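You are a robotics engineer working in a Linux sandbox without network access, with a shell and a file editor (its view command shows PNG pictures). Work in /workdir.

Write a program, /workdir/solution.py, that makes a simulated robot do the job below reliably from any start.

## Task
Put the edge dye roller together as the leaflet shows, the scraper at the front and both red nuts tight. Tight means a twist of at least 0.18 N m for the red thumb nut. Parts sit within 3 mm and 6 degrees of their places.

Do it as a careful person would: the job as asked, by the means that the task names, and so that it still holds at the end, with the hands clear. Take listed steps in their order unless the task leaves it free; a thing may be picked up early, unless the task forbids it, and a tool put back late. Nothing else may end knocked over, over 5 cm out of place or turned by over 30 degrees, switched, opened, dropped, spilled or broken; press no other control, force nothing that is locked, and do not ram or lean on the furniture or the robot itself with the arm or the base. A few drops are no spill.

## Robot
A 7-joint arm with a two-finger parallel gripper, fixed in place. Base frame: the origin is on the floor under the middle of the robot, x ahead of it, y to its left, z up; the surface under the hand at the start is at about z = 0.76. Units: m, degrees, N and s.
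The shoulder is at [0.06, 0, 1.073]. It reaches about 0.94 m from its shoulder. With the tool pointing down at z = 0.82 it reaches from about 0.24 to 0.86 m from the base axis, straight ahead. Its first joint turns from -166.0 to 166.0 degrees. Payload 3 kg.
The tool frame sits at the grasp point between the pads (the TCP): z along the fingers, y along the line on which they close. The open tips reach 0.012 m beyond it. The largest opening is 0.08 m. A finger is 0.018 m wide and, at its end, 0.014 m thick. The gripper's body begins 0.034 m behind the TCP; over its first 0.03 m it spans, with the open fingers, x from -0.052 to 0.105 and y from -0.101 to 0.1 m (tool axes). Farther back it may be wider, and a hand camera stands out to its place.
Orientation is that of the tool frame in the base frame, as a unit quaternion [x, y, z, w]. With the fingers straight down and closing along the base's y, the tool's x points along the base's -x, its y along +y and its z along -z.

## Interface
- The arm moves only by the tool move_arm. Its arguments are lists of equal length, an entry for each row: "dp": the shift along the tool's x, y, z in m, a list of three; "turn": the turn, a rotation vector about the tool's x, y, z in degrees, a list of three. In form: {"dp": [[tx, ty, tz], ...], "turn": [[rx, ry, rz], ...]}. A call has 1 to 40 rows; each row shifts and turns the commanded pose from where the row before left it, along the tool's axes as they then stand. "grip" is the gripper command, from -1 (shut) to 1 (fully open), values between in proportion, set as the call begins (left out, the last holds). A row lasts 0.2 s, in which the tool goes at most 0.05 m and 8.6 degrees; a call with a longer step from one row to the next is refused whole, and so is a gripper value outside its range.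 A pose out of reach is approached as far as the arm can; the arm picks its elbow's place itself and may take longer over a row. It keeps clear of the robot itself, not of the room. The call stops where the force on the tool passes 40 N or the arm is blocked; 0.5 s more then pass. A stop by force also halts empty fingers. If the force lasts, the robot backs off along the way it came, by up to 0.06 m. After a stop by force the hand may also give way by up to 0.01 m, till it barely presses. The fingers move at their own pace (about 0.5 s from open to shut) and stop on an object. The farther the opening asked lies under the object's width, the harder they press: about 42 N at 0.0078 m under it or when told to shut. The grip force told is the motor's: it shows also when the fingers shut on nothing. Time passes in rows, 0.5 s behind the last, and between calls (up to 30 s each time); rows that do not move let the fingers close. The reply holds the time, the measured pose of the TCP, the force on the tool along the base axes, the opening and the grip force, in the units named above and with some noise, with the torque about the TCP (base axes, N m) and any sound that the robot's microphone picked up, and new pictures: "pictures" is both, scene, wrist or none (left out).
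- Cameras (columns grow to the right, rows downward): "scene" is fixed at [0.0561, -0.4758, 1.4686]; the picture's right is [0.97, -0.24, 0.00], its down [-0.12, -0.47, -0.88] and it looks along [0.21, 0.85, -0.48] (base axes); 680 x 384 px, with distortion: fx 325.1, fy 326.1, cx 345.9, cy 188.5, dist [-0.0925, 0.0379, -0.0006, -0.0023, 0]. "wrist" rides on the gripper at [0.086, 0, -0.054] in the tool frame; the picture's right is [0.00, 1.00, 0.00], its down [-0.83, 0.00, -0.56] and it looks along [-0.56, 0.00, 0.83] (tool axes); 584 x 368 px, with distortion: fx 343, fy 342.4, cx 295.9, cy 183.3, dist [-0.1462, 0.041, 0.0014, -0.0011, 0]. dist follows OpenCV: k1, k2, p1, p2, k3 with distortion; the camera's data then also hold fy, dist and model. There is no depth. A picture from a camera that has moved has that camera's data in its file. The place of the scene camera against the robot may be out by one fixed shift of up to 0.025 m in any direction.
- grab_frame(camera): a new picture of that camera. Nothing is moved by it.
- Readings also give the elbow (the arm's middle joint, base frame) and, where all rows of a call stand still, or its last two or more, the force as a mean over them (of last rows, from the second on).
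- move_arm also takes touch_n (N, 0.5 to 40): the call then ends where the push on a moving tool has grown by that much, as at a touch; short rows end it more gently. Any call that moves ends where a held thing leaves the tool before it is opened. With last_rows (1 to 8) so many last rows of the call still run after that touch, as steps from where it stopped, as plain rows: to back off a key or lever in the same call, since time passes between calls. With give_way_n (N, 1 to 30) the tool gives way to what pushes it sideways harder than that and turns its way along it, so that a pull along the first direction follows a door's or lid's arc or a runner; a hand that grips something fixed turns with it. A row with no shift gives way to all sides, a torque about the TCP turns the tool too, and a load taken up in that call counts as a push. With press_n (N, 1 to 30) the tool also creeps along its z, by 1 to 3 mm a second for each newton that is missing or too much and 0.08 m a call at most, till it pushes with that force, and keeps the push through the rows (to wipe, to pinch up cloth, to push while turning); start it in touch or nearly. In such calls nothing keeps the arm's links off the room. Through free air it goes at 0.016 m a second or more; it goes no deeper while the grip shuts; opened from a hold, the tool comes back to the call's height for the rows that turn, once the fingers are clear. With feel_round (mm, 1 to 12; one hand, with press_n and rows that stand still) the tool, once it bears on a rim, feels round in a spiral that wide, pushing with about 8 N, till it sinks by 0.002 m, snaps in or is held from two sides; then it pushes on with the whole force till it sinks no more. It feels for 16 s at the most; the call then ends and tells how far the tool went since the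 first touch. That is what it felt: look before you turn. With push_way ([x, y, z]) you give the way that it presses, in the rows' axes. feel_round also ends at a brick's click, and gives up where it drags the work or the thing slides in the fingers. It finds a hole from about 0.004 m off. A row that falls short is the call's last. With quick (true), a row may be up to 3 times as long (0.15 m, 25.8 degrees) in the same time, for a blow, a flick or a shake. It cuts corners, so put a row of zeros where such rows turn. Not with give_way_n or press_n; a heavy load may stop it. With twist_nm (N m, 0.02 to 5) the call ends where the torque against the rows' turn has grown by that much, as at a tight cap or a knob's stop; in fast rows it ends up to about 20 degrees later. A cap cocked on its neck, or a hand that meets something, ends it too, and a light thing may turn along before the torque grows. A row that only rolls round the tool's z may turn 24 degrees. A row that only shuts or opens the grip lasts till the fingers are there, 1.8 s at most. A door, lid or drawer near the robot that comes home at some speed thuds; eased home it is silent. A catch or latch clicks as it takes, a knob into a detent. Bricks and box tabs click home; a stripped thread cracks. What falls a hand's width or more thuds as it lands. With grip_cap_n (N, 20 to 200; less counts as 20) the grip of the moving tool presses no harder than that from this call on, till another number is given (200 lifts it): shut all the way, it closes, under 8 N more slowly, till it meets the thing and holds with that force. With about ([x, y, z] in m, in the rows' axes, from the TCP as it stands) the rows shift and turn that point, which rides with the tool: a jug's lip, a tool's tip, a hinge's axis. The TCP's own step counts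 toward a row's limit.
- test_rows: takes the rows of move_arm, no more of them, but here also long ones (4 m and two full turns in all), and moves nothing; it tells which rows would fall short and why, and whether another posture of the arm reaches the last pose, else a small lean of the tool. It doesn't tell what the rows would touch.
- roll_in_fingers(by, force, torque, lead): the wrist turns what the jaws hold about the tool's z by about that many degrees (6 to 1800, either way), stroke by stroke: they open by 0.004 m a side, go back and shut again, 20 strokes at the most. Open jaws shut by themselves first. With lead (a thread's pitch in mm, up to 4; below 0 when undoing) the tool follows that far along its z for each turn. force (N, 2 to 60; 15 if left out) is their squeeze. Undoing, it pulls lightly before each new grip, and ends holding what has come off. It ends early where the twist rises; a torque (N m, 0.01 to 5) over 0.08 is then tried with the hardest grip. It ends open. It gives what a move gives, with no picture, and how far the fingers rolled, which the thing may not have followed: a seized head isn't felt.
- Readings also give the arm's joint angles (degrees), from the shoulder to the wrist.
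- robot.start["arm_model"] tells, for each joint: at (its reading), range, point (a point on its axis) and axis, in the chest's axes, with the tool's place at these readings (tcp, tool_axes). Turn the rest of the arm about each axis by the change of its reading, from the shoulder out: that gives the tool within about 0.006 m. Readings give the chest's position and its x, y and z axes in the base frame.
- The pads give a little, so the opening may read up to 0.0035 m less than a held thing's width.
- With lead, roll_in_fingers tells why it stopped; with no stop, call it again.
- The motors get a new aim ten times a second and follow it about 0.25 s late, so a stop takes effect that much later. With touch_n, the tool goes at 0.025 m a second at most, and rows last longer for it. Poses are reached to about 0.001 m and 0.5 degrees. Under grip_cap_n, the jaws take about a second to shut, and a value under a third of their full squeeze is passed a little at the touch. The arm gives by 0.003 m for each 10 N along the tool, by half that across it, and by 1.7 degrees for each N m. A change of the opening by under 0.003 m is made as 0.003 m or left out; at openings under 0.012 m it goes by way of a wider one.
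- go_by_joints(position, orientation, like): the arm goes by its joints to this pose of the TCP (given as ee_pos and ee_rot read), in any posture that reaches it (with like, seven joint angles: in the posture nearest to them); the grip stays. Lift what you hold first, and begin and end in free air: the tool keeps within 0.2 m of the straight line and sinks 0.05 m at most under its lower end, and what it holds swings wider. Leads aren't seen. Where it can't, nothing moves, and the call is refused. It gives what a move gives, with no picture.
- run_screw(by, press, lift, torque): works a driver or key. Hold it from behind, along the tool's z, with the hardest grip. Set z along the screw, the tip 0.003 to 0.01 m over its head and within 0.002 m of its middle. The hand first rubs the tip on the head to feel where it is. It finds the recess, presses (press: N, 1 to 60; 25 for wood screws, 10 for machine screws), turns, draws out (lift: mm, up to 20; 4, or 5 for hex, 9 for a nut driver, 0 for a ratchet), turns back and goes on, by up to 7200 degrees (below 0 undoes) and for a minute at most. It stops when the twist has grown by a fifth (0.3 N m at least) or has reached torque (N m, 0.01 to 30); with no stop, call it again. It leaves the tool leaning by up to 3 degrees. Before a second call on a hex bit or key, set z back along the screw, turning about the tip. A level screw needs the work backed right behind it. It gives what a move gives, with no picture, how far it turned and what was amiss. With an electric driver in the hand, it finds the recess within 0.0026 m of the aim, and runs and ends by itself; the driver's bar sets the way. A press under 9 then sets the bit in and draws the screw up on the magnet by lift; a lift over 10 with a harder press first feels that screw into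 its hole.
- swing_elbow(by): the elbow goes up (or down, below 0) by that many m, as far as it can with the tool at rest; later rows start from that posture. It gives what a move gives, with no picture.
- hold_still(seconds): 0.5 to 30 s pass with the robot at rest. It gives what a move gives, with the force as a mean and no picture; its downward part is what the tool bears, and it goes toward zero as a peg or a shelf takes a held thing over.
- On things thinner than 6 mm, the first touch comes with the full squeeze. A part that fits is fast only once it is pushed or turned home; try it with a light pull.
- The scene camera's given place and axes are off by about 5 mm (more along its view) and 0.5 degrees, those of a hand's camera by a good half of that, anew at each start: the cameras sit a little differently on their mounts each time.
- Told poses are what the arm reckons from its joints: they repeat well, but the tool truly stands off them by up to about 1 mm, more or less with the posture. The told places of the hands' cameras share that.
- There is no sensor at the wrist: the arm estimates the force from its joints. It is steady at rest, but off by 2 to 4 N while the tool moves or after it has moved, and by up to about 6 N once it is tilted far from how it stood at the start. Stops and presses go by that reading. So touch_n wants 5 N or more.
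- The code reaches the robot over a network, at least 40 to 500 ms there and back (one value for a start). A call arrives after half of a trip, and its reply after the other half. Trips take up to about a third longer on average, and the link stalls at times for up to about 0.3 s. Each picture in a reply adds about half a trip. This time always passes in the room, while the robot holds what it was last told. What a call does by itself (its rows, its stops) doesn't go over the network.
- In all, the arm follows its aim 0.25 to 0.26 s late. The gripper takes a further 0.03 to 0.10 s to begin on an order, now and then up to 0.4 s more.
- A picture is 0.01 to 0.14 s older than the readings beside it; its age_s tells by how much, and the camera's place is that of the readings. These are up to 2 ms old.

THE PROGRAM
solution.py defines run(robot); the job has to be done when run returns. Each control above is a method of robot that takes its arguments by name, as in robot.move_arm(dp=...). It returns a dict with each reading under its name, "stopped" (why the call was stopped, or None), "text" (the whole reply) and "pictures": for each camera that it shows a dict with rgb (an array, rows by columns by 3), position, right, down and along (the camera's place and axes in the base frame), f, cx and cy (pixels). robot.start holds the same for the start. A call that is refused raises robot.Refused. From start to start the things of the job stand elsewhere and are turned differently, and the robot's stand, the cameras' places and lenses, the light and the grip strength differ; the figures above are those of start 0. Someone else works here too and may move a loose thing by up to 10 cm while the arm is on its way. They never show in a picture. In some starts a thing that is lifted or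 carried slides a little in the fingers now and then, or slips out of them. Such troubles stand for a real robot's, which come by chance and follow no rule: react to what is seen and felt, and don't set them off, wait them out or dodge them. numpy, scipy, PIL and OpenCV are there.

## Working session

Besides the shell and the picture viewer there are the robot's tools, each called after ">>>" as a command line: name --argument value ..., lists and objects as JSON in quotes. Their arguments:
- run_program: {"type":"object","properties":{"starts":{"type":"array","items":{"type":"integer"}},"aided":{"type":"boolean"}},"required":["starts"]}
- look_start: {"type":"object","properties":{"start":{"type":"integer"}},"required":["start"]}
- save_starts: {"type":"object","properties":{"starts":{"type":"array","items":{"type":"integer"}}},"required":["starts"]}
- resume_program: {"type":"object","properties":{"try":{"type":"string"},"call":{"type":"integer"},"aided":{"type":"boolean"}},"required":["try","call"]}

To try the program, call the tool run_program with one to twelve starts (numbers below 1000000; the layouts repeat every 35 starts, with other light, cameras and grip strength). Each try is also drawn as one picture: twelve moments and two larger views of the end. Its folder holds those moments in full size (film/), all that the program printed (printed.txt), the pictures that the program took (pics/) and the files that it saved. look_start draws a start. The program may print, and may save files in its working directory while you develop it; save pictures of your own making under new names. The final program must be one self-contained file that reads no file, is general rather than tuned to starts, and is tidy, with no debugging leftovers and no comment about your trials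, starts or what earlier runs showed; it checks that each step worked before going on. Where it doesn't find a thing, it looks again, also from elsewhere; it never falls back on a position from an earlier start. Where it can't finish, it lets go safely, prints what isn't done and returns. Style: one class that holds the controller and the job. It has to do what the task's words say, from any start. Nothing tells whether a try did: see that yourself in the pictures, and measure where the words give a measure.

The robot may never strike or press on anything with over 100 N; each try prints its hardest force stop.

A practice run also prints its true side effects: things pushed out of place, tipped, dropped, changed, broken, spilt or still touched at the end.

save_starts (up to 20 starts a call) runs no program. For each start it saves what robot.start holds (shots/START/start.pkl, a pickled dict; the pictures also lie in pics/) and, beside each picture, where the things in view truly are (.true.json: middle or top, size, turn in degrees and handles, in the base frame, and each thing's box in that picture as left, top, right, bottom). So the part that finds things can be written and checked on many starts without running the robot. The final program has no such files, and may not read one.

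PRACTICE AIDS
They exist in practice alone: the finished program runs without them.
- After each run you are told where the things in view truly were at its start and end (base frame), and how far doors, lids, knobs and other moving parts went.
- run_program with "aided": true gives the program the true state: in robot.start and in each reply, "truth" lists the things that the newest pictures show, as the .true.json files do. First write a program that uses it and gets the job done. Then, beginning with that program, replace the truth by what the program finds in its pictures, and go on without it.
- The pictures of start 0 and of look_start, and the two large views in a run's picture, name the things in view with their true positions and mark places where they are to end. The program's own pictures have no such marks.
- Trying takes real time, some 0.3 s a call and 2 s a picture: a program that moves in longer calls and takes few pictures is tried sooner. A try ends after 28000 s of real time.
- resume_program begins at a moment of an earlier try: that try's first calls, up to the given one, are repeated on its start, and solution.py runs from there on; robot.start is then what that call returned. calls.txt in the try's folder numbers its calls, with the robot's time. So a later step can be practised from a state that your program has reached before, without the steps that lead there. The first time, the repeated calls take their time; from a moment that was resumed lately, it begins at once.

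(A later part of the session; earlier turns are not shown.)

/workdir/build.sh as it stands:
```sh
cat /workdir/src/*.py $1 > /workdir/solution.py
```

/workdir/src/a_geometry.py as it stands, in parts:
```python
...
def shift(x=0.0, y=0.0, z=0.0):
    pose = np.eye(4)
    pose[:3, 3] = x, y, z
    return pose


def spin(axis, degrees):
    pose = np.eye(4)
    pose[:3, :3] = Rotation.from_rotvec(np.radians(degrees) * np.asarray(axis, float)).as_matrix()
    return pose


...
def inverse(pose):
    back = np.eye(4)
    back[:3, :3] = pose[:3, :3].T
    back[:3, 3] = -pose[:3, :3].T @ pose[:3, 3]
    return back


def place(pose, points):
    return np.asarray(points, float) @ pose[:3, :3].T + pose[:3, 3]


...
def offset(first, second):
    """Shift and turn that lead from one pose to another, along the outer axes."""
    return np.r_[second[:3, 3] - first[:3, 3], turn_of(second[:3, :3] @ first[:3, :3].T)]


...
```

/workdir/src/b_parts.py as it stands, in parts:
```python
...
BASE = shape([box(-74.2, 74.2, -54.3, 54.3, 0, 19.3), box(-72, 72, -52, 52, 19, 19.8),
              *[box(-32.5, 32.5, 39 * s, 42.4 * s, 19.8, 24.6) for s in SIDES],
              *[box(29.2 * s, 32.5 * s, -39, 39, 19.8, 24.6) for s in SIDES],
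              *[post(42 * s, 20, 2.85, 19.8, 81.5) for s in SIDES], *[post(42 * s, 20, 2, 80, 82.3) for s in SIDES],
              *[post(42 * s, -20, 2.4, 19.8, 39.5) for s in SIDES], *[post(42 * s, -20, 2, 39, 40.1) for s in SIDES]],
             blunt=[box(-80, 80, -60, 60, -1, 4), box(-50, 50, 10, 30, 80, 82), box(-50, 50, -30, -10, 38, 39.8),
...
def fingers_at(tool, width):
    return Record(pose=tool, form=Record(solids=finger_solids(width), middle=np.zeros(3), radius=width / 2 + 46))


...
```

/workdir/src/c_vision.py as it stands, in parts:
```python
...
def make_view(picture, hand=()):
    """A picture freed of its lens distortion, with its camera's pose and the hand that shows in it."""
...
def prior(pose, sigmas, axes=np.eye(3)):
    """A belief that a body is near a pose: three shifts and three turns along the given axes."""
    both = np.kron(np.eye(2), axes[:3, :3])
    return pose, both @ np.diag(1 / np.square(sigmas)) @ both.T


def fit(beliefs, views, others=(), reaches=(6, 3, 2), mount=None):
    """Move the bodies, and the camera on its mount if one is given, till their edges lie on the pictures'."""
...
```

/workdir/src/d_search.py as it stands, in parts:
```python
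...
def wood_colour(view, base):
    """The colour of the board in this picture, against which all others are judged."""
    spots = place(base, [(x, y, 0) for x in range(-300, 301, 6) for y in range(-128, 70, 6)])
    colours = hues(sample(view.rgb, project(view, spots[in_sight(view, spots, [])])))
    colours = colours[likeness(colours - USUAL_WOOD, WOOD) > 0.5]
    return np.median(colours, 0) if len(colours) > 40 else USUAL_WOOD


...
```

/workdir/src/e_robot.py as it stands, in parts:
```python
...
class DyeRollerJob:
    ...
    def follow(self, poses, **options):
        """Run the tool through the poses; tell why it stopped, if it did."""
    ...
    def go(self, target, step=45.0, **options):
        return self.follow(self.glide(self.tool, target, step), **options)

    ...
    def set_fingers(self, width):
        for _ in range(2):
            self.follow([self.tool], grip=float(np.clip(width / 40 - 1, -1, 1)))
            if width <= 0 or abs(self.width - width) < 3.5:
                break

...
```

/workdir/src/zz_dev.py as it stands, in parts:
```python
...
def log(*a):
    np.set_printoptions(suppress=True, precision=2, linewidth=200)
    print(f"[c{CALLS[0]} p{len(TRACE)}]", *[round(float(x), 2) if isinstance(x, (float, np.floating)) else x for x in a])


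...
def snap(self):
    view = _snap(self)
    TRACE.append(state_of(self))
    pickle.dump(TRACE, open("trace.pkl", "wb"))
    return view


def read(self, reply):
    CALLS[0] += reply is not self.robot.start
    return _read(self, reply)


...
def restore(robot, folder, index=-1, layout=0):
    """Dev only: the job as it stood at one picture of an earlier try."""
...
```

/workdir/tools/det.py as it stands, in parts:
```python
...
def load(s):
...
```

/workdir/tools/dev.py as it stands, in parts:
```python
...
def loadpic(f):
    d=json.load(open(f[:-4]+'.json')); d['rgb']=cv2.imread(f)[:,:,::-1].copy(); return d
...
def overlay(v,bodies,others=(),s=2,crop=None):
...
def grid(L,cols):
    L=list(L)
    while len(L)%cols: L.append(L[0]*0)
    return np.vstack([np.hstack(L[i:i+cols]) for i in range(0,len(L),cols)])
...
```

```bash
cd /workdir; cut -c1-700 runs/015_start0/printed.txt
```

```text
[c255 p1] sight thumb nut q [0.58 0.64] hand [ 0.08  0.04 -0.01 -0.01  0.05  0.  ] base [ 0.85 -0.58 -0.56  0.02  0.02 -0.04]
[c261 p1]    stopped: stopped in row 17: the force on the tool changed by as much as was ask [0.8 0.1 0. ]
[c261 p1] touch [-0.63  0.53  6.25  0.34 -0.2   0.05] [0.8 0.1 0. ]
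[c262 p1]    stopped: stopped in row 2: it sank and bears again, or is held from two sides;  [ 0.8 -0.3 -0.5]
[c262 p1] felt [-0.73  0.53  6.05  0.15 -0.03 -0.06] t: 479.9 | mean force: [1.28, -0.1, 5.07] | torque: [0.07, 0.04, 0.03] | gripper_width: 0.0264 | grip_force: 41.5 | the tool went since the first touch: [-0.0001, 0.0, -0.0001] | stopped in row 2: it sank and bears again, or is held from two sides; the commanded pose is now the measured one
[c263 p2] {'name': 'red thumb nut', 'centre': [0.555, 0.445, 0.855], 'size': [0.028, 0.028, 0.025], 'yaw': -105.0, 'tilt': 0, 'foot_top_z': [0.843, 0.868]}
[c264 p2] rolled [ -0.43   0.63   3.15  -0.31   0.4  -50.91] [ 2.  -0.4 -0.4] t: 541.9 | mean force: [1.89, -0.33, -0.34] | torque: [0.06, 0.16, -0.09] | gripper_width: 0.0418 | grip_force: 0.0 | fingers rolled: 950.0 | strokes: 6 ['stopped', 'text', 't', 'ee_pos', 'ee_rot', 'wrist_force', 'mean force', 'torque', 'gripper_width', 'grip_force', 'joint angles', 'elbow', 'chest position', 'chest axes', 'fingers rolled', 'strokes', 'truth', 'pictures']
[c265 p3] {'name': 'red thumb nut', 'centre': [0.555, 0.445, 0.853], 'size': [0.028, 0.028, 0.025], 'yaw': 25.0, 'tilt': 0, 'foot_top_z': [0.84, 0.865]}
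[c266 p3] rolled [ -0.63   1.13   2.25   0.19   0.88 -51.24] [1.1 0.8 0.8] t: 593.6 | mean force: [1.12, 0.91, 0.85] | torque: [-0.09, 0.09, -0.07] | gripper_width: 0.0418 | grip_force: 0.0 | fingers rolled: 720.0 | strokes: 5 ['stopped', 'text', 't', 'ee_pos', 'ee_rot', 'wrist_force', 'mean force', 'torque', 'gripper_width', 'grip_force', 'joint angles', 'elbow', 'chest position', 'chest axes', 'fingers rolled', 'strokes', 'truth', 'pictures']
[c267 p4] {'name': 'red thumb nut', 'centre': [0.555, 0.445, 0.851], 'size': [0.028, 0.028, 0.025], 'yaw': 24.0, 'tilt': 0, 'foot_top_z': [0.838, 0.863]}
[c268 p4] rolled [ -0.03  -0.17   2.35   0.59   0.91 -21.08] [ 1.2  0.1 -0.6] t: 615.6 | mean force: [1.15, -0.02, -0.56] | torque: [-0.03, 0.04, -0.08] | gripper_width: 0.0418 | grip_force: 0.1 | fingers rolled: 90.0 | strokes: 2 ['stopped', 'text', 't', 'ee_pos', 'ee_rot', 'wrist_force', 'mean force', 'torque', 'gripper_width', 'grip_force', 'joint angles', 'elbow', 'chest position', 'chest axes', 'fingers rolled', 'strokes', 'truth', 'pictures']
[c269 p5] {'name': 'red thumb nut', 'centre': [0.555, 0.445, 0.851], 'size': [0.028, 0.028, 0.025], 'yaw': -66.0, 'tilt': 0, 'foot_top_z': [0.838, 0.863]}
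[c270 p5] t: 618.1 | mean force: [1.26, 0.11, -0.53] | torque: [-0.05, 0.05, -0.08] | gripper_width: 0.0264 | grip_force: 42.2
[c271 p5] t: 619.6 | mean force: [1.05, -0.01, -0.62] | torque: [-0.08, 0.0, -0.08] | gripper_width: 0.0264 | grip_force: 42.2 [0.438, 0.899, 0.002, -0.006] 91.3
[c272 p5] t: 621.0 | mean force: [1.81, -0.28, 0.4] | torque: [0.1, 0.09, -0.08] | gripper_width: 0.0264 | grip_force: 42.0 [0.446, 0.895, 0.002, -0.006] 92.2
[c273 p5] t: 622.5 | mean force: [0.69, 0.54, 0.56] | torque: [-0.03, -0.04, -0.03] | gripper_width: 0.0264 | grip_force: 41.8 [0.454, 0.891, 0.002, -0.006] 93.1
[c274 p5] t: 623.9 | mean force: [1.79, 0.82, 0.06] | torque: [-0.01, 0.06, -0.09] | gripper_width: 0.0264 | grip_force: 41.9 [0.462, 0.887, 0.002, -0.006] 94.0
[c275 p5] t: 625.4 | mean force: [0.68, 0.59, -0.08] | torque: [0.06, -0.08, -0.01] | gripper_width: 0.0264 | grip_force: 42.2 [0.469, 0.883, 0.002, -0.006] 94.9
[c276 p5] t: 626.8 | mean force: [0.68, 0.98, -1.18] | torque: [-0.03, -0.04, -0.08] | gripper_width: 0.0264 | grip_force: 42.4 [0.477, 0.879, 0.002, -0.006] 95.8
[c277 p5] {'name': 'red thumb nut', 'centre': [0.555, 0.445, 0.85], 'size': [0.028, 0.028, 0.025], 'yaw': -72.0, 'tilt': 0, 'foot_top_z': [0.838, 0.863]}
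[c278 p5] t: 628.8 | mean force: [0.9, 0.83, -1.23] | torque: [-0.05, -0.05, -0.05] | gripper_width: 0.0444 | grip_force: 0.0
```

```bash
cd /workdir; cat > exp/n3.py <<'EOF'


def brief(r):
    return " | ".join(l for l in r["text"].split("\n") if not l.startswith(("ee_", "wrist", "joint", "elbow", "chest", "truth")))


def run(robot):
    job = restore(robot, "015_start0")
    target = job.tool
    for by in (720, 90):
        r = robot.roll_in_fingers(by=by, force=15, torque=0.3, lead=1.0)
        job.read(r)
        log("rolled", offset(target, job.tool), job.force, brief(r), {k: r[k] for k in list(r)[14:] if k not in ("truth", "pictures")})
        job.snap()
        log([t for t in job.reply.get("truth", []) if "nut" in t["name"]][0])
    for k in range(2):
        job.read(robot.hold_still(seconds=2))
        log(brief(job.reply))
    job.set_fingers(0)
    log(brief(job.reply))
    for k in range(6):
        job.follow([job.tool @ spin(Z, 1)] * 4)
        log(brief(job.reply), job.reply["ee_rot"], job.reply["joint angles"][6])
    job.follow([job.tool], pictures="wrist")
    log([t for t in job.reply.get("truth", []) if "nut" in t["name"]][0])
    job.set_fingers(45)
    log(brief(job.reply))
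EOF
sh build.sh exp/n3.py
```

```text
(no output)
```

>>> resume_program --try "runs/015_start0" --call 269 --aided true

```text
start 0: the program ran to its end; ended at 694 s after 15 calls; force stops 0; side effects: none; picture: runs/016_start0/film.png
truly, at the start (base frame, m): dye tank middle [0.36, 0.613, 0.784], turned -19.0 degrees; orange scraper middle [0.323, 0.521, 0.788], turned -45.0 degrees; bearing block middle [0.264, 0.52, 0.791], turned -121.0 degrees; bearing block middle [0.366, 0.455, 0.791], turned 68.0 degrees; brass roller middle [0.631, 0.221, 0.794], turned -45.0 degrees; fence plate middle [0.705, 0.295, 0.777], turned -45.0 degrees; red thumb nut middle [0.702, 0.158, 0.781], turned -121.0 degrees; red thumb nut middle [0.776, 0.217, 0.781], turned -45.0 degrees; dye roller board middle [0.549, 0.38, 0.778], turned -45.0 degrees; dye roller base middle [0.571, 0.401, 0.81], turned -45.0 degrees
truly, at the end (base frame, m): dye tank middle [0.571, 0.401, 0.804], turned -45.0 degrees; orange scraper middle [0.554, 0.383, 0.812], turned -46.0 degrees; bearing block middle [0.601, 0.371, 0.811], turned 135.0 degrees; bearing block middle [0.541, 0.431, 0.811], turned 135.0 degrees; brass roller middle [0.572, 0.401, 0.825], turned -45.0 degrees; fence plate middle [0.57, 0.401, 0.841], turned -45.0 degrees; red thumb nut middle [0.555, 0.445, 0.849], turned -146.0 degrees; red thumb nut middle [0.776, 0.217, 0.781], turned -45.0 degrees; dye roller base middle [0.571, 0.401, 0.81], turned -45.0 degrees; dye roller board middle [0.55, 0.38, 0.778], turned -45.0 degrees; cobbler's hammer middle [0.882, 0.443, 0.774], turned -84.0 degrees; suede shoulder bag middle [0.595, 0.825, 0.788]; blue pounding board middle [0.7,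 0.82, 0.765], turned -42.0 degrees; type holder middle [0.646, 0.477, 0.441], turned -45.0 degrees; type board middle [0.651, 0.481, 0.424], turned -45.0 degrees
an force: [1.82, 0.35, -1.27] | torque: [0.01, 0.28, -0.2] | gripper_width: 0.0418 | grip_force: 0.1 | fingers rolled: 418.0 | strokes: 5 | stopped: the twist at the wrist rose to the torque asked for {'fingers rolled': 418.0, 'strokes': 5}
[c271 p1] {'name': 'red thumb nut', 'centre': [0.555, 0.445, 0.849], 'size': [0.028, 0.028, 0.025], 'yaw': -139.0, 'tilt': 0, 'foot_top_z': [0.837, 0.862]}
[c272 p1] rolled [ -0.6    1.3   -1.5    0.73  -1.04 164.28] [ 1.7 -1.3 -0.1] t: 675.5 | mean force: [1.77, -1.42, 0.02] | torque: [0.15, 0.07, -0.07] | gripper_width: 0.0418 | grip_force: 0.0 | fingers rolled: 0.0 | strokes: 2 | stopped: the twist at the wrist rose to the torque asked for {'fingers rolled': 0.0, 'strokes': 2}
[c273 p2] {'name': 'red thumb nut', 'centre': [0.555, 0.445, 0.849], 'size': [0.028, 0.028, 0.025], 'yaw': -141.0, 'tilt': 0, 'foot_top_z': [0.837, 0.862]}
[c274 p2] t: 679.1 | mean force: [1.74, -1.28, -0.09] | torque: [0.17, 0.08, -0.06] | gripper_width: 0.0418 | grip_force: 0.0
[c275 p2] t: 681.8 | mean force: [1.76, -1.3, -0.09] | torque: [0.16, 0.09, -0.07] | gripper_width: 0.0418 | grip_force: 0.2
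[c276 p2] t: 682.8 | mean force: [1.83, -1.23, 0.05] | torque: [0.25, -0.08, 0.01] | gripper_width: 0.0264 | grip_force: 41.9
[c277 p2] t: 684.3 | mean force: [1.47, -1.17, 0.96] | torque: [0.04, 0.02, 0.13] | gripper_width: 0.0266 | grip_force: 42.0 [0.832, -0.554, -0.002, 0.0] -57.7
[c278 p2] t: 685.7 | mean force: [2.44, 0.07, 0.51] | torque: [0.01, 0.48, 0.06] | gripper_width: 0.0266 | grip_force: 41.8 [0.827, -0.563, -0.002, 0.0] -56.6
[c279 p2] t: 687.1 | mean force: [2.04, 0.24, 0.08] | torque: [0.11, 0.18, 0.13] | gripper_width: 0.0266 | grip_force: 42.2 [0.823, -0.568, -0.002, 0.0] -56.0
[c280 p2] t: 688.6 | mean force: [1.86, 1.02, 0.41] | torque: [0.1, 0.18, 0.2] | gripper_width: 0.0266 | grip_force: 41.6 [0.817, -0.576, -0.002, 0.0] -54.9
[c281 p2] t: 690.0 | mean force: [1.56, 0.4, -0.59] | torque: [0.12, 0.15, 0.2] | gripper_width: 0.0266 | grip_force: 41.3 [0.813, -0.582, -0.001, -0.001] -54.1
[c282 p2] t: 691.5 | mean force: [1.8, -1.22, -0.02] | torque: [0.24, 0.38, 0.15] | gripper_width: 0.0266 | grip_force: 41.9 [0.807, -0.591, -0.001, -0.001] -53.1
[c283 p2] {'name': 'red thumb nut', 'centre': [0.555, 0.445, 0.849], 'size': [0.028, 0.028, 0.025], 'yaw': -146.0, 'tilt': 0, 'foot_top_z': [0.837, 0.862]}
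[c284 p2] t: 693.5 | mean force: [1.23, -0.83, -0.54] | torque: [0.21, 0.06, -0.09] | gripper_width: 0.0446 | grip_force: 0.0
```

```bash
cd /workdir; cut -c1-700 runs/016_start0/printed.txt | head -8
```

```text
[c270 p0] rolled [ -0.7    1.5   -1.6    1.03  -0.82 165.26] [ 1.9  0.4 -1.3] t: 662.4 | mean force: [1.82, 0.35, -1.27] | torque: [0.01, 0.28, -0.2] | gripper_width: 0.0418 | grip_force: 0.1 | fingers rolled: 418.0 | strokes: 5 | stopped: the twist at the wrist rose to the torque asked for {'fingers rolled': 418.0, 'strokes': 5}
[c271 p1] {'name': 'red thumb nut', 'centre': [0.555, 0.445, 0.849], 'size': [0.028, 0.028, 0.025], 'yaw': -139.0, 'tilt': 0, 'foot_top_z': [0.837, 0.862]}
[c272 p1] rolled [ -0.6    1.3   -1.5    0.73  -1.04 164.28] [ 1.7 -1.3 -0.1] t: 675.5 | mean force: [1.77, -1.42, 0.02] | torque: [0.15, 0.07, -0.07] | gripper_width: 0.0418 | grip_force: 0.0 | fingers rolled: 0.0 | strokes: 2 | stopped: the twist at the wrist rose to the torque asked for {'fingers rolled': 0.0, 'strokes': 2}
[c273 p2] {'name': 'red thumb nut', 'centre': [0.555, 0.445, 0.849], 'size': [0.028, 0.028, 0.025], 'yaw': -141.0, 'tilt': 0, 'foot_top_z': [0.837, 0.862]}
[c274 p2] t: 679.1 | mean force: [1.74, -1.28, -0.09] | torque: [0.17, 0.08, -0.06] | gripper_width: 0.0418 | grip_force: 0.0
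[c275 p2] t: 681.8 | mean force: [1.76, -1.3, -0.09] | torque: [0.16, 0.09, -0.07] | gripper_width: 0.0418 | grip_force: 0.2
[c276 p2] t: 682.8 | mean force: [1.83, -1.23, 0.05] | torque: [0.25, -0.08, 0.01] | gripper_width: 0.0264 | grip_force: 41.9
[c277 p2] t: 684.3 | mean force: [1.47, -1.17, 0.96] | torque: [0.04, 0.02, 0.13] | gripper_width: 0.0266 | grip_force: 42.0 [0.832, -0.554, -0.002, 0.0] -57.7
```

```bash
cd /workdir; cat > exp/n4.py <<'EOF'


def brief(r):
    return " | ".join(l for l in r["text"].split("\n") if not l.startswith(("ee_", "wrist", "joint", "elbow", "chest", "truth", "t:", "mean", "torque", "grip")))


def twist(job, n=4):
    t = []
    for _ in range(n):
        job.follow([job.tool])
        t.append(job.reply["torque"][2])
    return np.array(t)


def run(robot):
    job = restore(robot, "015_start0")
    job.follow([job.tool @ spin(Z, -20 * k) for k in range(1, 2)])
    log("open, after back", twist(job))
    job.set_fingers(0)
    job.go(job.tool @ spin(Z, -100))
    log("undone", twist(job))
    for k in range(40):
        job.follow([job.tool @ spin(Z, 2 * i) for i in (1, 2, 3, 4)], pictures="wrist")
        b = brief(job.reply)
        yaw = [t for t in job.reply.get("truth", []) if "nut" in t["name"]][0]["yaw"]
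        t = twist(job)
        log(k, job.reply["joint angles"][6], yaw, t, t.mean(), job.force, b)
        if job.reply["joint angles"][6] > 150: break
EOF
sh build.sh exp/n4.py
```

```text
(no output)
```

>>> resume_program --try "runs/016_start0" --call 275 --aided true

```text
start 0: the program ran to its end; ended at 891 s after 211 calls; force stops 0; side effects: dr nut0 is still touched; picture: runs/017_start0/film.png
truly, at the start (base frame, m): dye tank middle [0.36, 0.613, 0.784], turned -19.0 degrees; orange scraper middle [0.323, 0.521, 0.788], turned -45.0 degrees; bearing block middle [0.264, 0.52, 0.791], turned -121.0 degrees; bearing block middle [0.366, 0.455, 0.791], turned 68.0 degrees; brass roller middle [0.631, 0.221, 0.794], turned -45.0 degrees; fence plate middle [0.705, 0.295, 0.777], turned -45.0 degrees; red thumb nut middle [0.702, 0.158, 0.781], turned -121.0 degrees; red thumb nut middle [0.776, 0.217, 0.781], turned -45.0 degrees; dye roller board middle [0.549, 0.38, 0.778], turned -45.0 degrees; dye roller base middle [0.571, 0.401, 0.81], turned -45.0 degrees
truly, at the end (base frame, m): dye tank middle [0.571, 0.401, 0.804], turned -46.0 degrees; orange scraper middle [0.554, 0.384, 0.812], turned -46.0 degrees; bearing block middle [0.6, 0.371, 0.811], turned 135.0 degrees; bearing block middle [0.541, 0.432, 0.811], turned 134.0 degrees; brass roller middle [0.571, 0.402, 0.825], turned -45.0 degrees; fence plate middle [0.57, 0.402, 0.841], turned -45.0 degrees; red thumb nut middle [0.555, 0.445, 0.849], turned -165.0 degrees; red thumb nut middle [0.775, 0.217, 0.781], turned -45.0 degrees; dye roller base middle [0.57, 0.401, 0.81], turned -46.0 degrees; dye roller board middle [0.549, 0.38, 0.778], turned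 -45.0 degrees; cobbler's hammer middle [0.882, 0.443, 0.774], turned -84.0 degrees; suede shoulder bag middle [0.595, 0.825, 0.788]; blue pounding board middle [0.7, 0.82, 0.765], turned -42.0 degrees; type holder middle [0.646, 0.477, 0.441], turned -45.0 degrees; type board middle [0.651, 0.481, 0.424], turned -45.0 degrees
 -0.06 -0.08 -0.09] -0.08 [ 0.5  0.2 -0.8] 
[c315 p0] 6 -116.5 -107.0 [0.01 0.01 0.01 0.02] 0.01 [ 0.6  0.6 -0.5] 
[c320 p0] 7 -109.2 -115.0 [-0.05 -0.06 -0.06 -0.07] -0.06 [ 1.1  0.7 -0.7] 
[c325 p0] 8 -101.9 -123.0 [ 0.01 -0.06 -0.01 -0.03] -0.02 [2.6 0.4 0.2] 
[c330 p0] 9 -94.6 -131.0 [0.04 0.06 0.09 0.05] 0.06 [ 0.2  1.2 -1.2] 
[c335 p0] 10 -87.4 -139.0 [0.18 0.23 0.09 0.05] 0.14 [ 1.5 -1.7  0.4] 
[c340 p0] 11 -80.2 -146.0 [ 0.19  0.04  0.02 -0.07] 0.04 [ 3.4  2.3 -1.3] 
[c345 p0] 12 -73.0 -152.0 [0.27 0.2  0.1  0.06] 0.16 [3.9 6.4 0.5] 
[c350 p0] 13 -65.9 -156.0 [0.25 0.15 0.09 0.11] 0.15 [ 1.1 -2.2  1.2] 
[c355 p0] 14 -58.8 -157.0 [0.23 0.09 0.05 0.12] 0.12 [-1.9 -0.9  1.4] 
[c360 p0] 15 -51.1 -157.0 [-0.04 -0.09 -0.1  -0.12] -0.09 [4.2 6.2 0.6] 
[c365 p0] 16 -44.2 -157.0 [0.29 0.17 0.19 0.09] 0.18 [2.1 2.7 0.9] 
[c370 p0] 17 -37.1 -158.0 [0.13 0.13 0.14 0.04] 0.11 [7.7 0.2 0.8] 
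[c375 p0] 18 -29.7 -158.0 [0.21 0.16 0.15 0.06] 0.15 [ 3.5  3.5 -1.5] 
[c380 p0] 19 -22.0 -159.0 [-0.13 -0.15 -0.16 -0.16] -0.15 [ 1.  -0.8  0.4] 
[c385 p0] 20 -15.0 -159.0 [0.12 0.06 0.05 0.11] 0.08 [-0.2 -3.9  2.3] 
[c390 p0] 21 -7.9 -159.0 [ 0.07  0.09  0.08 -0.06] 0.04 [ 4.9  0.5 -0.4] 
[c395 p0] 22 -0.3 -160.0 [-0.11  0.15 -0.16 -0.19] -0.08 [ 5.6 -1.4 -1.5] 
[c400 p0] 23 6.9 -160.0 [-0.2  -0.31 -0.13  0.04] -0.15 [2.6 0.  0.3] 
[c405 p0] 24 14.1 -160.0 [ 0.08 -0.02 -0.07 -0.06] -0.02 [ 1.6  0.  -0.3] 
[c410 p0] 25 21.4 -161.0 [ 0.2  -0.07  0.12  0.07] 0.08 [ 4.  -0.6 -1. ] 
[c415 p0] 26 28.8 -162.0 [-0.07 -0.05  0.01  0.08] -0.01 [0.6 1.  0. ] 
[c420 p0] 27 36.0 -162.0 [ 0.01 -0.22 -0.21 -0.26] -0.17 [ 1.2 -0.2  0.2] 
[c425 p0] 28 43.2 -162.0 [ 0.02  0.03  0.05 -0.09] 0.0 [-0.3 -1.3  2.7] 
[c430 p0] 29 50.2 -162.0 [0.15 0.3  0.28 0.11] 0.21 [ 0.   1.5 -0.1] 
[c435 p0] 30 57.8 -163.0 [ 0.09  0.02 -0.11  0.  ] 0.0 [0.7 1.7 0.3] 
[c440 p0] 31 65.1 -163.0 [-0.1  -0.16 -0.16 -0.12] -0.14 [1.7 0.6 0.2] 
[c445 p0] 32 72.0 -163.0 [0.3  0.08 0.18 0.13] 0.17 [-2.8  1.  -0.1] 
[c450 p0] 33 79.3 -164.0 [0.21 0.28 0.13 0.16] 0.2 [-0.6 -0.4 -0.9] 
[c455 p0] 34 86.6 -164.0 [ 0.03 -0.16 -0.12 -0.18] -0.11 [ 0.9 -1.9  0.9] 
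[c460 p0] 35 94.1 -164.0 [-0.11 -0.16 -0.16 -0.24] -0.17 [ 1.3 -1.4 -0.1] 
[c465 p0] 36 101.0 -164.0 [0.21 0.2  0.07 0.06] 0.14 [ 0.2  1.1 -0.3] 
[c470 p0] 37 108.7 -165.0 [0.17 0.06 0.11 0.05] 0.1 [ 5.4  2.7 -0.3] 
[c475 p0] 38 116.1 -165.0 [ 0.02 -0.02 -0.14 -0.04] -0.05 [-0.7 -1.1 -0.1] 
[c480 p0] 39 118.9 -165.0 [-0.05 -0.18 -0.14 -0.09] -0.11 [ 3.6 -0.1 -0.7]
```

```bash
cd /workdir; cut -c1-200 runs/017_start0/printed.txt
```

```text
[c274 p0] open, after back [-0.02 -0.03 -0.02 -0.02]
[c280 p0] undone [-0.11 -0.11 -0.13 -0.11]
[c285 p0] 0 -160.9 -59.0 [-0.1  -0.11 -0.11 -0.1 ] -0.11 [ 0.1 -2.5 -0.1] 
[c290 p0] 1 -153.5 -67.0 [-0.17 -0.16 -0.16 -0.15] -0.16 [-0.5 -2.9  0.3] 
[c295 p0] 2 -146.2 -75.0 [-0.08 -0.09 -0.08 -0.09] -0.08 [ 0.7 -2.3  0.5] 
[c300 p0] 3 -138.8 -83.0 [0.02 0.04 0.04 0.05] 0.04 [-0.5 -2.8  0.3] 
[c305 p0] 4 -131.2 -91.0 [-0.07 -0.04 -0.05 -0.04] -0.05 [ 0.7  0.5 -1.2] 
[c310 p0] 5 -123.8 -99.0 [-0.09 -0.06 -0.08 -0.09] -0.08 [ 0.5  0.2 -0.8] 
[c315 p0] 6 -116.5 -107.0 [0.01 0.01 0.01 0.02] 0.01 [ 0.6  0.6 -0.5] 
[c320 p0] 7 -109.2 -115.0 [-0.05 -0.06 -0.06 -0.07] -0.06 [ 1.1  0.7 -0.7] 
[c325 p0] 8 -101.9 -123.0 [ 0.01 -0.06 -0.01 -0.03] -0.02 [2.6 0.4 0.2] 
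[c330 p0] 9 -94.6 -131.0 [0.04 0.06 0.09 0.05] 0.06 [ 0.2  1.2 -1.2] 
[c335 p0] 10 -87.4 -139.0 [0.18 0.23 0.09 0.05] 0.14 [ 1.5 -1.7  0.4] 
[c340 p0] 11 -80.2 -146.0 [ 0.19  0.04  0.02 -0.07] 0.04 [ 3.4  2.3 -1.3] 
[c345 p0] 12 -73.0 -152.0 [0.27 0.2  0.1  0.06] 0.16 [3.9 6.4 0.5] 
[c350 p0] 13 -65.9 -156.0 [0.25 0.15 0.09 0.11] 0.15 [ 1.1 -2.2  1.2] 
[c355 p0] 14 -58.8 -157.0 [0.23 0.09 0.05 0.12] 0.12 [-1.9 -0.9  1.4] 
[c360 p0] 15 -51.1 -157.0 [-0.04 -0.09 -0.1  -0.12] -0.09 [4.2 6.2 0.6] 
[c365 p0] 16 -44.2 -157.0 [0.29 0.17 0.19 0.09] 0.18 [2.1 2.7 0.9] 
[c370 p0] 17 -37.1 -158.0 [0.13 0.13 0.14 0.04] 0.11 [7.7 0.2 0.8] 
[c375 p0] 18 -29.7 -158.0 [0.21 0.16 0.15 0.06] 0.15 [ 3.5  3.5 -1.5] 
[c380 p0] 19 -22.0 -159.0 [-0.13 -0.15 -0.16 -0.16] -0.15 [ 1.  -0.8  0.4] 
[c385 p0] 20 -15.0 -159.0 [0.12 0.06 0.05 0.11] 0.08 [-0.2 -3.9  2.3] 
[c390 p0] 21 -7.9 -159.0 [ 0.07  0.09  0.08 -0.06] 0.04 [ 4.9  0.5 -0.4] 
[c395 p0] 22 -0.3 -160.0 [-0.11  0.15 -0.16 -0.19] -0.08 [ 5.6 -1.4 -1.5] 
[c400 p0] 23 6.9 -160.0 [-0.2  -0.31 -0.13  0.04] -0.15 [2.6 0.  0.3] 
[c405 p0] 24 14.1 -160.0 [ 0.08 -0.02 -0.07 -0.06] -0.02 [ 1.6  0.  -0.3] 
[c410 p0] 25 21.4 -161.0 [ 0.2  -0.07  0.12  0.07] 0.08 [ 4.  -0.6 -1. ] 
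[c415 p0] 26 28.8 -162.0 [-0.07 -0.05  0.01  0.08] -0.01 [0.6 1.  0. ] 
[c420 p0] 27 36.0 -162.0 [ 0.01 -0.22 -0.21 -0.26] -0.17 [ 1.2 -0.2  0.2] 
[c425 p0] 28 43.2 -162.0 [ 0.02  0.03  0.05 -0.09] 0.0 [-0.3 -1.3  2.7] 
[c430 p0] 29 50.2 -162.0 [0.15 0.3  0.28 0.11] 0.21 [ 0.   1.5 -0.1] 
[c435 p0] 30 57.8 -163.0 [ 0.09  0.02 -0.11  0.  ] 0.0 [0.7 1.7 0.3] 
[c440 p0] 31 65.1 -163.0 [-0.1  -0.16 -0.16 -0.12] -0.14 [1.7 0.6 0.2] 
[c445 p0] 32 72.0 -163.0 [0.3  0.08 0.18 0.13] 0.17 [-2.8  1.  -0.1] 
[c450 p0] 33 79.3 -164.0 [0.21 0.28 0.13 0.16] 0.2 [-0.6 -0.4 -0.9] 
[c455 p0] 34 86.6 -164.0 [ 0.03 -0.16 -0.12 -0.18] -0.11 [ 0.9 -1.9  0.9] 
[c460 p0] 35 94.1 -164.0 [-0.11 -0.16 -0.16 -0.24] -0.17 [ 1.3 -1.4 -0.1] 
[c465 p0] 36 101.0 -164.0 [0.21 0.2  0.07 0.06] 0.14 [ 0.2  1.1 -0.3] 
[c470 p0] 37 108.7 -165.0 [0.17 0.06 0.11 0.05] 0.1 [ 5.4  2.7 -0.3] 
[c475 p0] 38 116.1 -165.0 [ 0.02 -0.02 -0.14 -0.04] -0.05 [-0.7 -1.1 -0.1] 
[c480 p0] 39 118.9 -165.0 [-0.05 -0.18 -0.14 -0.09] -0.11 [ 3.6 -0.1 -0.7] 
```

```bash
cd /workdir
cat > tools/tr.py <<'EOF'
from dev import *
def at(folder,k,layout=None):
    """job restored at picture k (1-based as in the log's p number) with snap() returning that picture"""
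    layout=int(folder.split('start')[1])%35
    job=restore(Record(start=None),folder,k-1,layout)
    fs=sorted(glob.glob(f'/workdir/runs/{folder}/pics/*_wrist.png'),key=lambda f:int(os.path.basename(f).split('_')[0]))
    n=len(pickle.load(open(f'/workdir/runs/{folder}/trace.pkl','rb')))
    f=fs[len(fs)-n+k-1]
    view=make_view(loadpic(f)); view.name=f
    view.pose=view.told@job.mount; view.tool=view.told@inverse(job.camera_on_tool); view.hand=[fingers_at(view.tool,job.width)]
    view.wood=wood_colour(view,job.base.pose)
    job.snap=lambda: view
    return job,view
EOF
cat > tools/t4.py <<'EOF'
from tr import *
L=[]
for k in map(int,sys.argv[2:]):
    job,v=at(sys.argv[1],k)
    part=job.held; part.pose=v.tool@part.in_hand
    base=Record(form=BASE,pose=job.base.pose)
    seated=[p for p in job.parts if p.seat is not None]
    fit([(part, prior(part.pose, (3, 1.5, 3, 1, 4, 1), v.tool)), (base, prior(base.pose, (1.5, 1.5, 0.7, 0.1, 0.1, 0.4)))], [v], seated, (10, 6, 3, 2, 2))
    print(k,offset(np.eye(4),inverse(base.pose)@part.pose))
    L.append(overlay(v,[part,base],seated,s=3,crop=(place(part.pose,part.form.middle)*.5+.5*place(base.pose,(0,-20,20)),(1900,1000))))
cv2.imwrite('/workdir/view/a.png',grid(L,1))
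EOF
sh build.sh; cd tools; python t4.py 013_start0 15 16
```

```text
15 [-0.11 -0.56 33.25 -0.24 -0.2   0.1 ]
16 [ 0.7   0.29 23.26  0.33  0.22  0.15]
```

View /workdir/view/a.png

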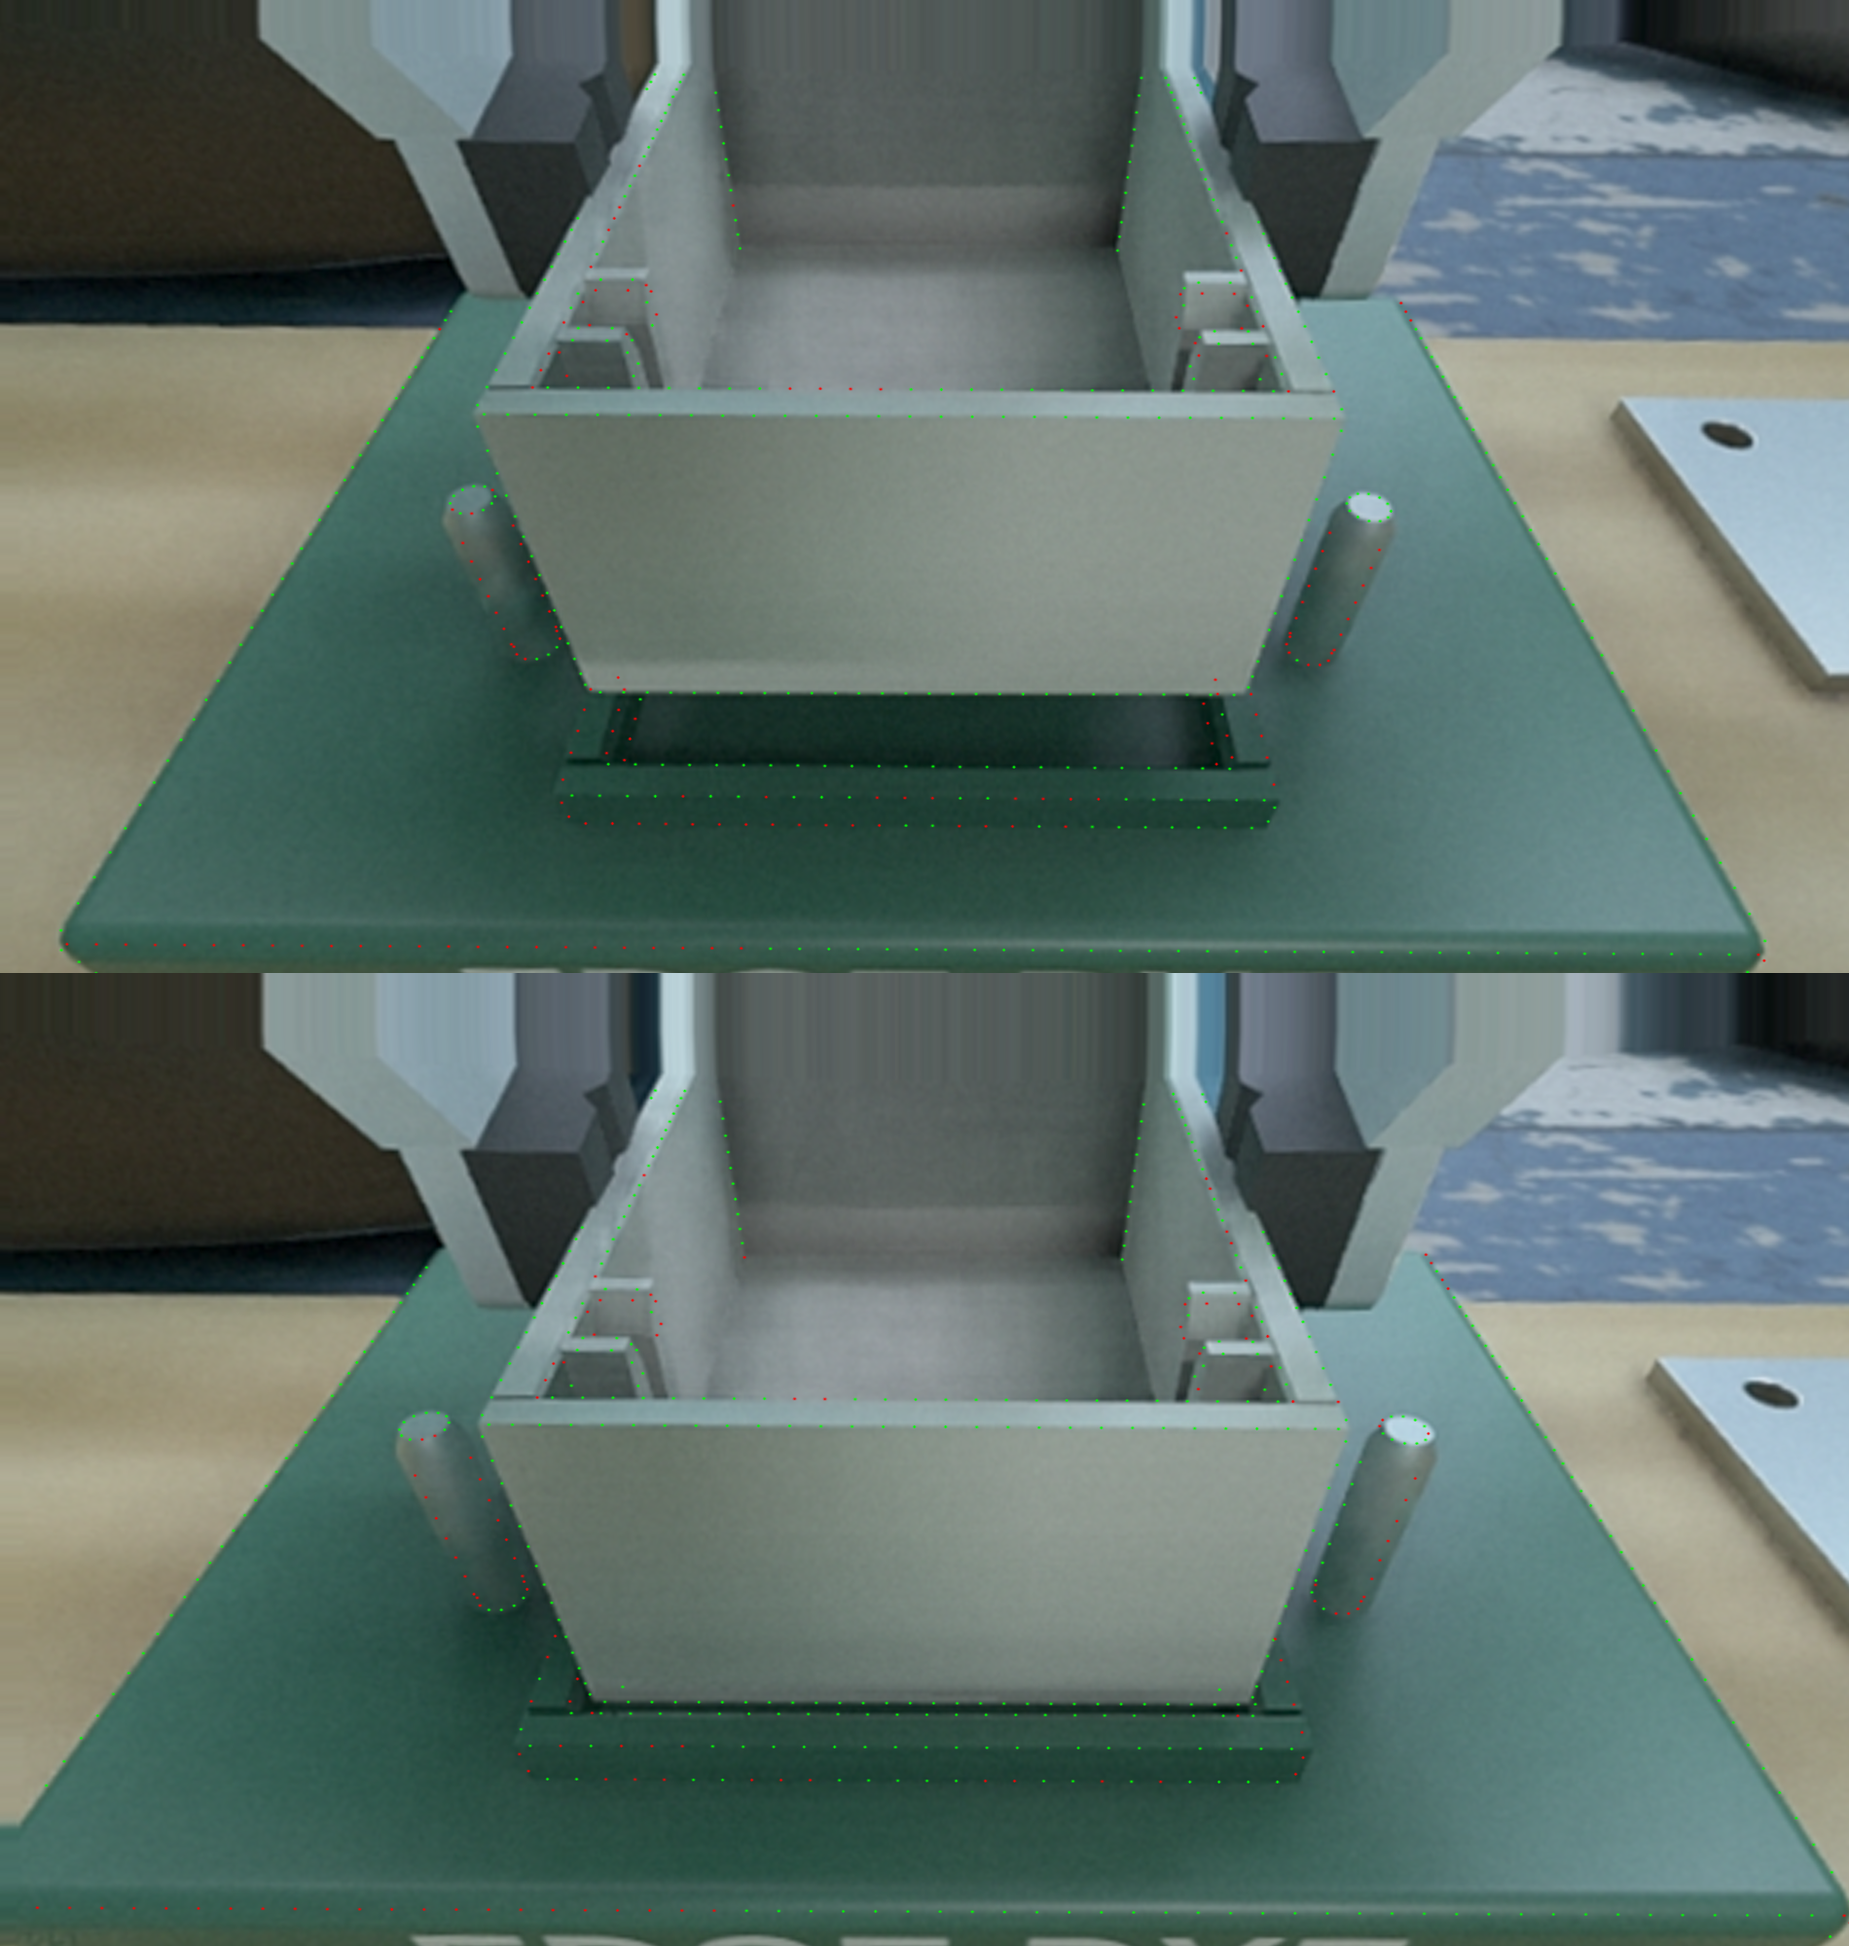

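```bash
cd /workdir/tools; cat > t5.py <<'EOF'
from tr import *
folder=sys.argv[1]
T=pickle.load(open(f'/workdir/runs/{folder}/trace.pkl','rb'))
fs=sorted(glob.glob(f'/workdir/runs/{folder}/pics/*_wrist.png'))[-len(T):]
cam=T[-1]['cam']; B=T[-1]['base']
for k,(s,f) in enumerate(zip(T,fs),1):
    d=json.load(open(f[:-4]+'.json'))
    told=shift(*1000*np.array(d['position'])); told[:3,:3]=Rotation.from_matrix(np.c_[d['right'],d['down'],d['along']]).as_matrix()
    t=told@inverse(cam)
    print(k,offset(inverse(B)@s['tool'],inverse(B)@t),place(inverse(B),s['tool'][:3,3]), d.get('age_s'))
print(d)
EOF
python t5.py 013_start0 | sed -n '12,72p'
```

```text
12 [-0.14  0.85 -0.03  0.01 -0.05 -0.03] [-296.06   -3.36   70.38] 0.032
13 [-0.38  0.71  0.18  0.05 -0.01  0.  ] [-298.6     1.58   29.78] 0.033
14 [-0.57  0.65  0.09  0.06  0.09 -0.02] [ 0.22  1.09 61.38] 0.04
15 [-0.46  0.62 -0.03  0.07 -0.01  0.01] [ 0.22  0.39 62.98] 0.037
16 [-0.04  0.57  0.02  0.03  0.04 -0.06] [ 0.58  0.88 52.98] 0.041
17 [-0.1   0.69  0.09  0.09  0.05  0.02] [ 0.22  0.53 62.68] 0.019
18 [-0.46  0.62  0.17  0.04 -0.01 -0.  ] [ 0.08  0.38 50.18] 0.013
19 [-0.51  0.56 -0.3   0.05 -0.01 -0.02] [-0.21 -4.84 89.58] 0.046
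20 [-0.3   0.34  0.18  0.06  0.05 -0.05] [-263.56  -84.93  122.99] 0.045
21 [ 0.24  0.36  0.19  0.1  -0.01 -0.01] [-260.02  -83.52  122.29] 0.042
22 [-0.05  0.42 -0.01 -0.02 -0.03 -0.02] [-259.32  -91.02   84.39] 0.037
23 [-0.12  0.84  0.17  0.04 -0.08 -0.05] [-258.9   -89.61   44.19] 0.036
24 [-0.14  0.76 -0.1   0.07 -0.03  0.01] [ -0.44 -24.43 101.48] 0.027
25 [-0.21  0.86 -0.1   0.02  0.08 -0.08] [  1.25 -25.7  102.28] 0.035
26 [-0.19  0.5  -0.06  0.02  0.06 -0.05] [ -0.37 -24.92 102.38] 0.023
27 [ 0.16  0.84  0.08  0.1  -0.04  0.09] [  0.69 -24.86  69.08] 0.021
28 [-0.14  0.83 -0.03 -0.03  0.01 -0.04] [  0.33 -25.91 106.88] 0.021
29 [-0.78  0.42  0.34  0.07 -0.03 -0.02] [-185.51 -100.43  125.59] 0.034
30 [ 0.11  0.25  0.   -0.04 -0.09  0.04] [-182.26 -100.01  125.59] 0.028
31 [-0.29  0.39 -0.25 -0.01 -0.03  0.1 ] [-165.71  -98.48   85.79] 0.017
32 [-0.27  0.66 -0.05  0.08 -0.03 -0.02] [-166.84  -98.91   45.09] 0.043
33 [-0.32  0.91 -0.03  0.08  0.09  0.06] [-42.18  18.41 135.58] 0.041
34 [-0.36  0.98 -0.09  0.01 -0.01 -0.11] [-41.69  16.35 134.98] 0.015
35 [-0.49  1.2  -0.2   0.05  0.04  0.02] [-41.9   16.7  108.88] 0.039
36 [-0.17  1.25 -0.17  0.09 -0.03 -0.01] [-41.69  16.07 133.68] 0.029
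37 [-0.2   0.65 -0.22  0.02 -0.02 -0.  ] [-42.04  17.13 109.08] 0.014
38 [-0.16  0.96 -0.15  0.08 -0.06 -0.02] [-41.76  15.58 134.18] 0.027
39 [-0.32  0.87 -0.31 -0.02 -0.   -0.02] [-42.18  16.98  65.28] 0.034
40 [-0.6   1.11  0.03  0.14 -0.06 -0.01] [-41.69  16.63 104.88] 0.033
41 [-0.47  0.09 -0.02  0.01  0.01 -0.02] [-305.05 -128.43  125.2 ] 0.033
42 [ 0.15  0.55  0.02  0.01 -0.02  0.04] [-301.93 -127.16  125.2 ] 0.04
43 [ 0.15  0.86 -0.03 -0.03  0.07  0.06] [-319.34 -137.05   85.8 ] 0.035
44 [ 0.03  0.79  0.06  0.09 -0.01  0.02] [-318.7  -136.84   45.8 ] 0.027
45 [-0.33  0.28 -0.16  0.02  0.01 -0.02] [ 41.89  16.82 137.88] 0.019
46 [-0.24  0.25  0.01  0.04 -0.05 -0.03] [ 42.6   17.24 136.48] 0.032
47 [-0.4   0.23  0.12  0.02  0.01  0.11] [42.39 18.3  66.08] 0.044
48 [-0.2   0.33  0.08  0.06  0.01  0.12] [ 42.32  17.52 103.98] 0.044
49 [-0.67  0.57 -0.12 -0.06  0.03 -0.08] [171.18 -79.5  128.39] 0.037
50 [-0.38  0.    0.21 -0.01 -0.04  0.05] [173.23 -80.14 127.79] 0.043
51 [-0.18  0.42 -0.02  0.05 -0.05  0.03] [169.47 -85.73  84.99] 0.037
52 [-0.22  0.52  0.03  0.02  0.1   0.06] [169.9  -84.88  44.09] 0.029
53 [-0.49  0.38 -0.07  0.02  0.08  0.06] [-0.49 -0.32 95.18] 0.033
54 [-0.15  0.33  0.21 -0.02 -0.02 -0.02] [-0.06  1.1  93.28] 0.018
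55 [-0.29  0.37  0.02  0.02  0.08 -0.05] [ 0.58  1.31 75.08] 0.044
56 [-0.34  0.32  0.04  0.03  0.06 -0.05] [  0.36   0.96 114.18] 0.032
57 [-0.81  0.65  0.07  0.02  0.01 -0.02] [170.38  24.8  111.28] 0.018
58 [-0.04  0.31 -0.12 -0.01 -0.05 -0.01] [172.93  24.94 110.88] 0.035
59 [-0.02  0.54 -0.17  0.01 -0.06  0.06] [188.76  19.82  54.38] 0.026
60 [-0.53  0.63 -0.14  0.01 -0.04  0.04] [187.56  19.89  13.48] 0.014
61 [-0.03  0.51 -0.27  0.08 -0.06  0.01] [ 18.47   0.93 105.48] 0.038
62 [-0.18  0.45  0.1   0.05  0.04  0.02] [ 17.62  -0.76 103.38] 0.032
63 [-0.07  0.35 -0.   -0.01 -0.    0.03] [17.47 -0.62 77.88] 0.037
64 [ 0.07  0.93 -0.2  -0.01  0.    0.03] [ 17.12  -0.97 117.68] 0.029
65 [-0.4   0.69  0.07  0.1   0.06  0.1 ] [246.33 -90.69 114.09] 0.036
66 [0.09 0.64 0.33 0.14 0.01 0.01] [243.07 -92.53 112.59] 0.038
67 [-0.51  0.83 -0.12  0.09  0.08  0.02] [265.5  -79.62  63.79] 0.015
68 [-0.94  0.88  0.12  0.03 -0.05 -0.01] [265.22 -79.06  23.39] 0.027
69 [-0.8   0.47 -0.06  0.07  0.08 -0.  ] [-41.47  20.52 113.58] 0.018
70 [-0.39  0.73  0.06 -0.   -0.01  0.01] [-41.12  19.6  112.48] 0.013
71 [-0.6   0.96  0.08 -0.01  0.05  0.01] [-40.84  18.9  111.58] 0.031
{'position': [0.4811, 0.4877, 0.9365], 'right': [0.4962, 0.8683, -0.0014], 'down': [0.7175, -0.4091, 0.5638], 'along': [0.489, -0.2807, -0.8259], 'f': 343.0, 'cx': 295.9, 'cy': 183.3, 'fy': 342.4, 'dist': [-0.1462, 0.041, 0.0014, -0.0011, 0], 'model': 'radial', 'age_s': 0.031}
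```

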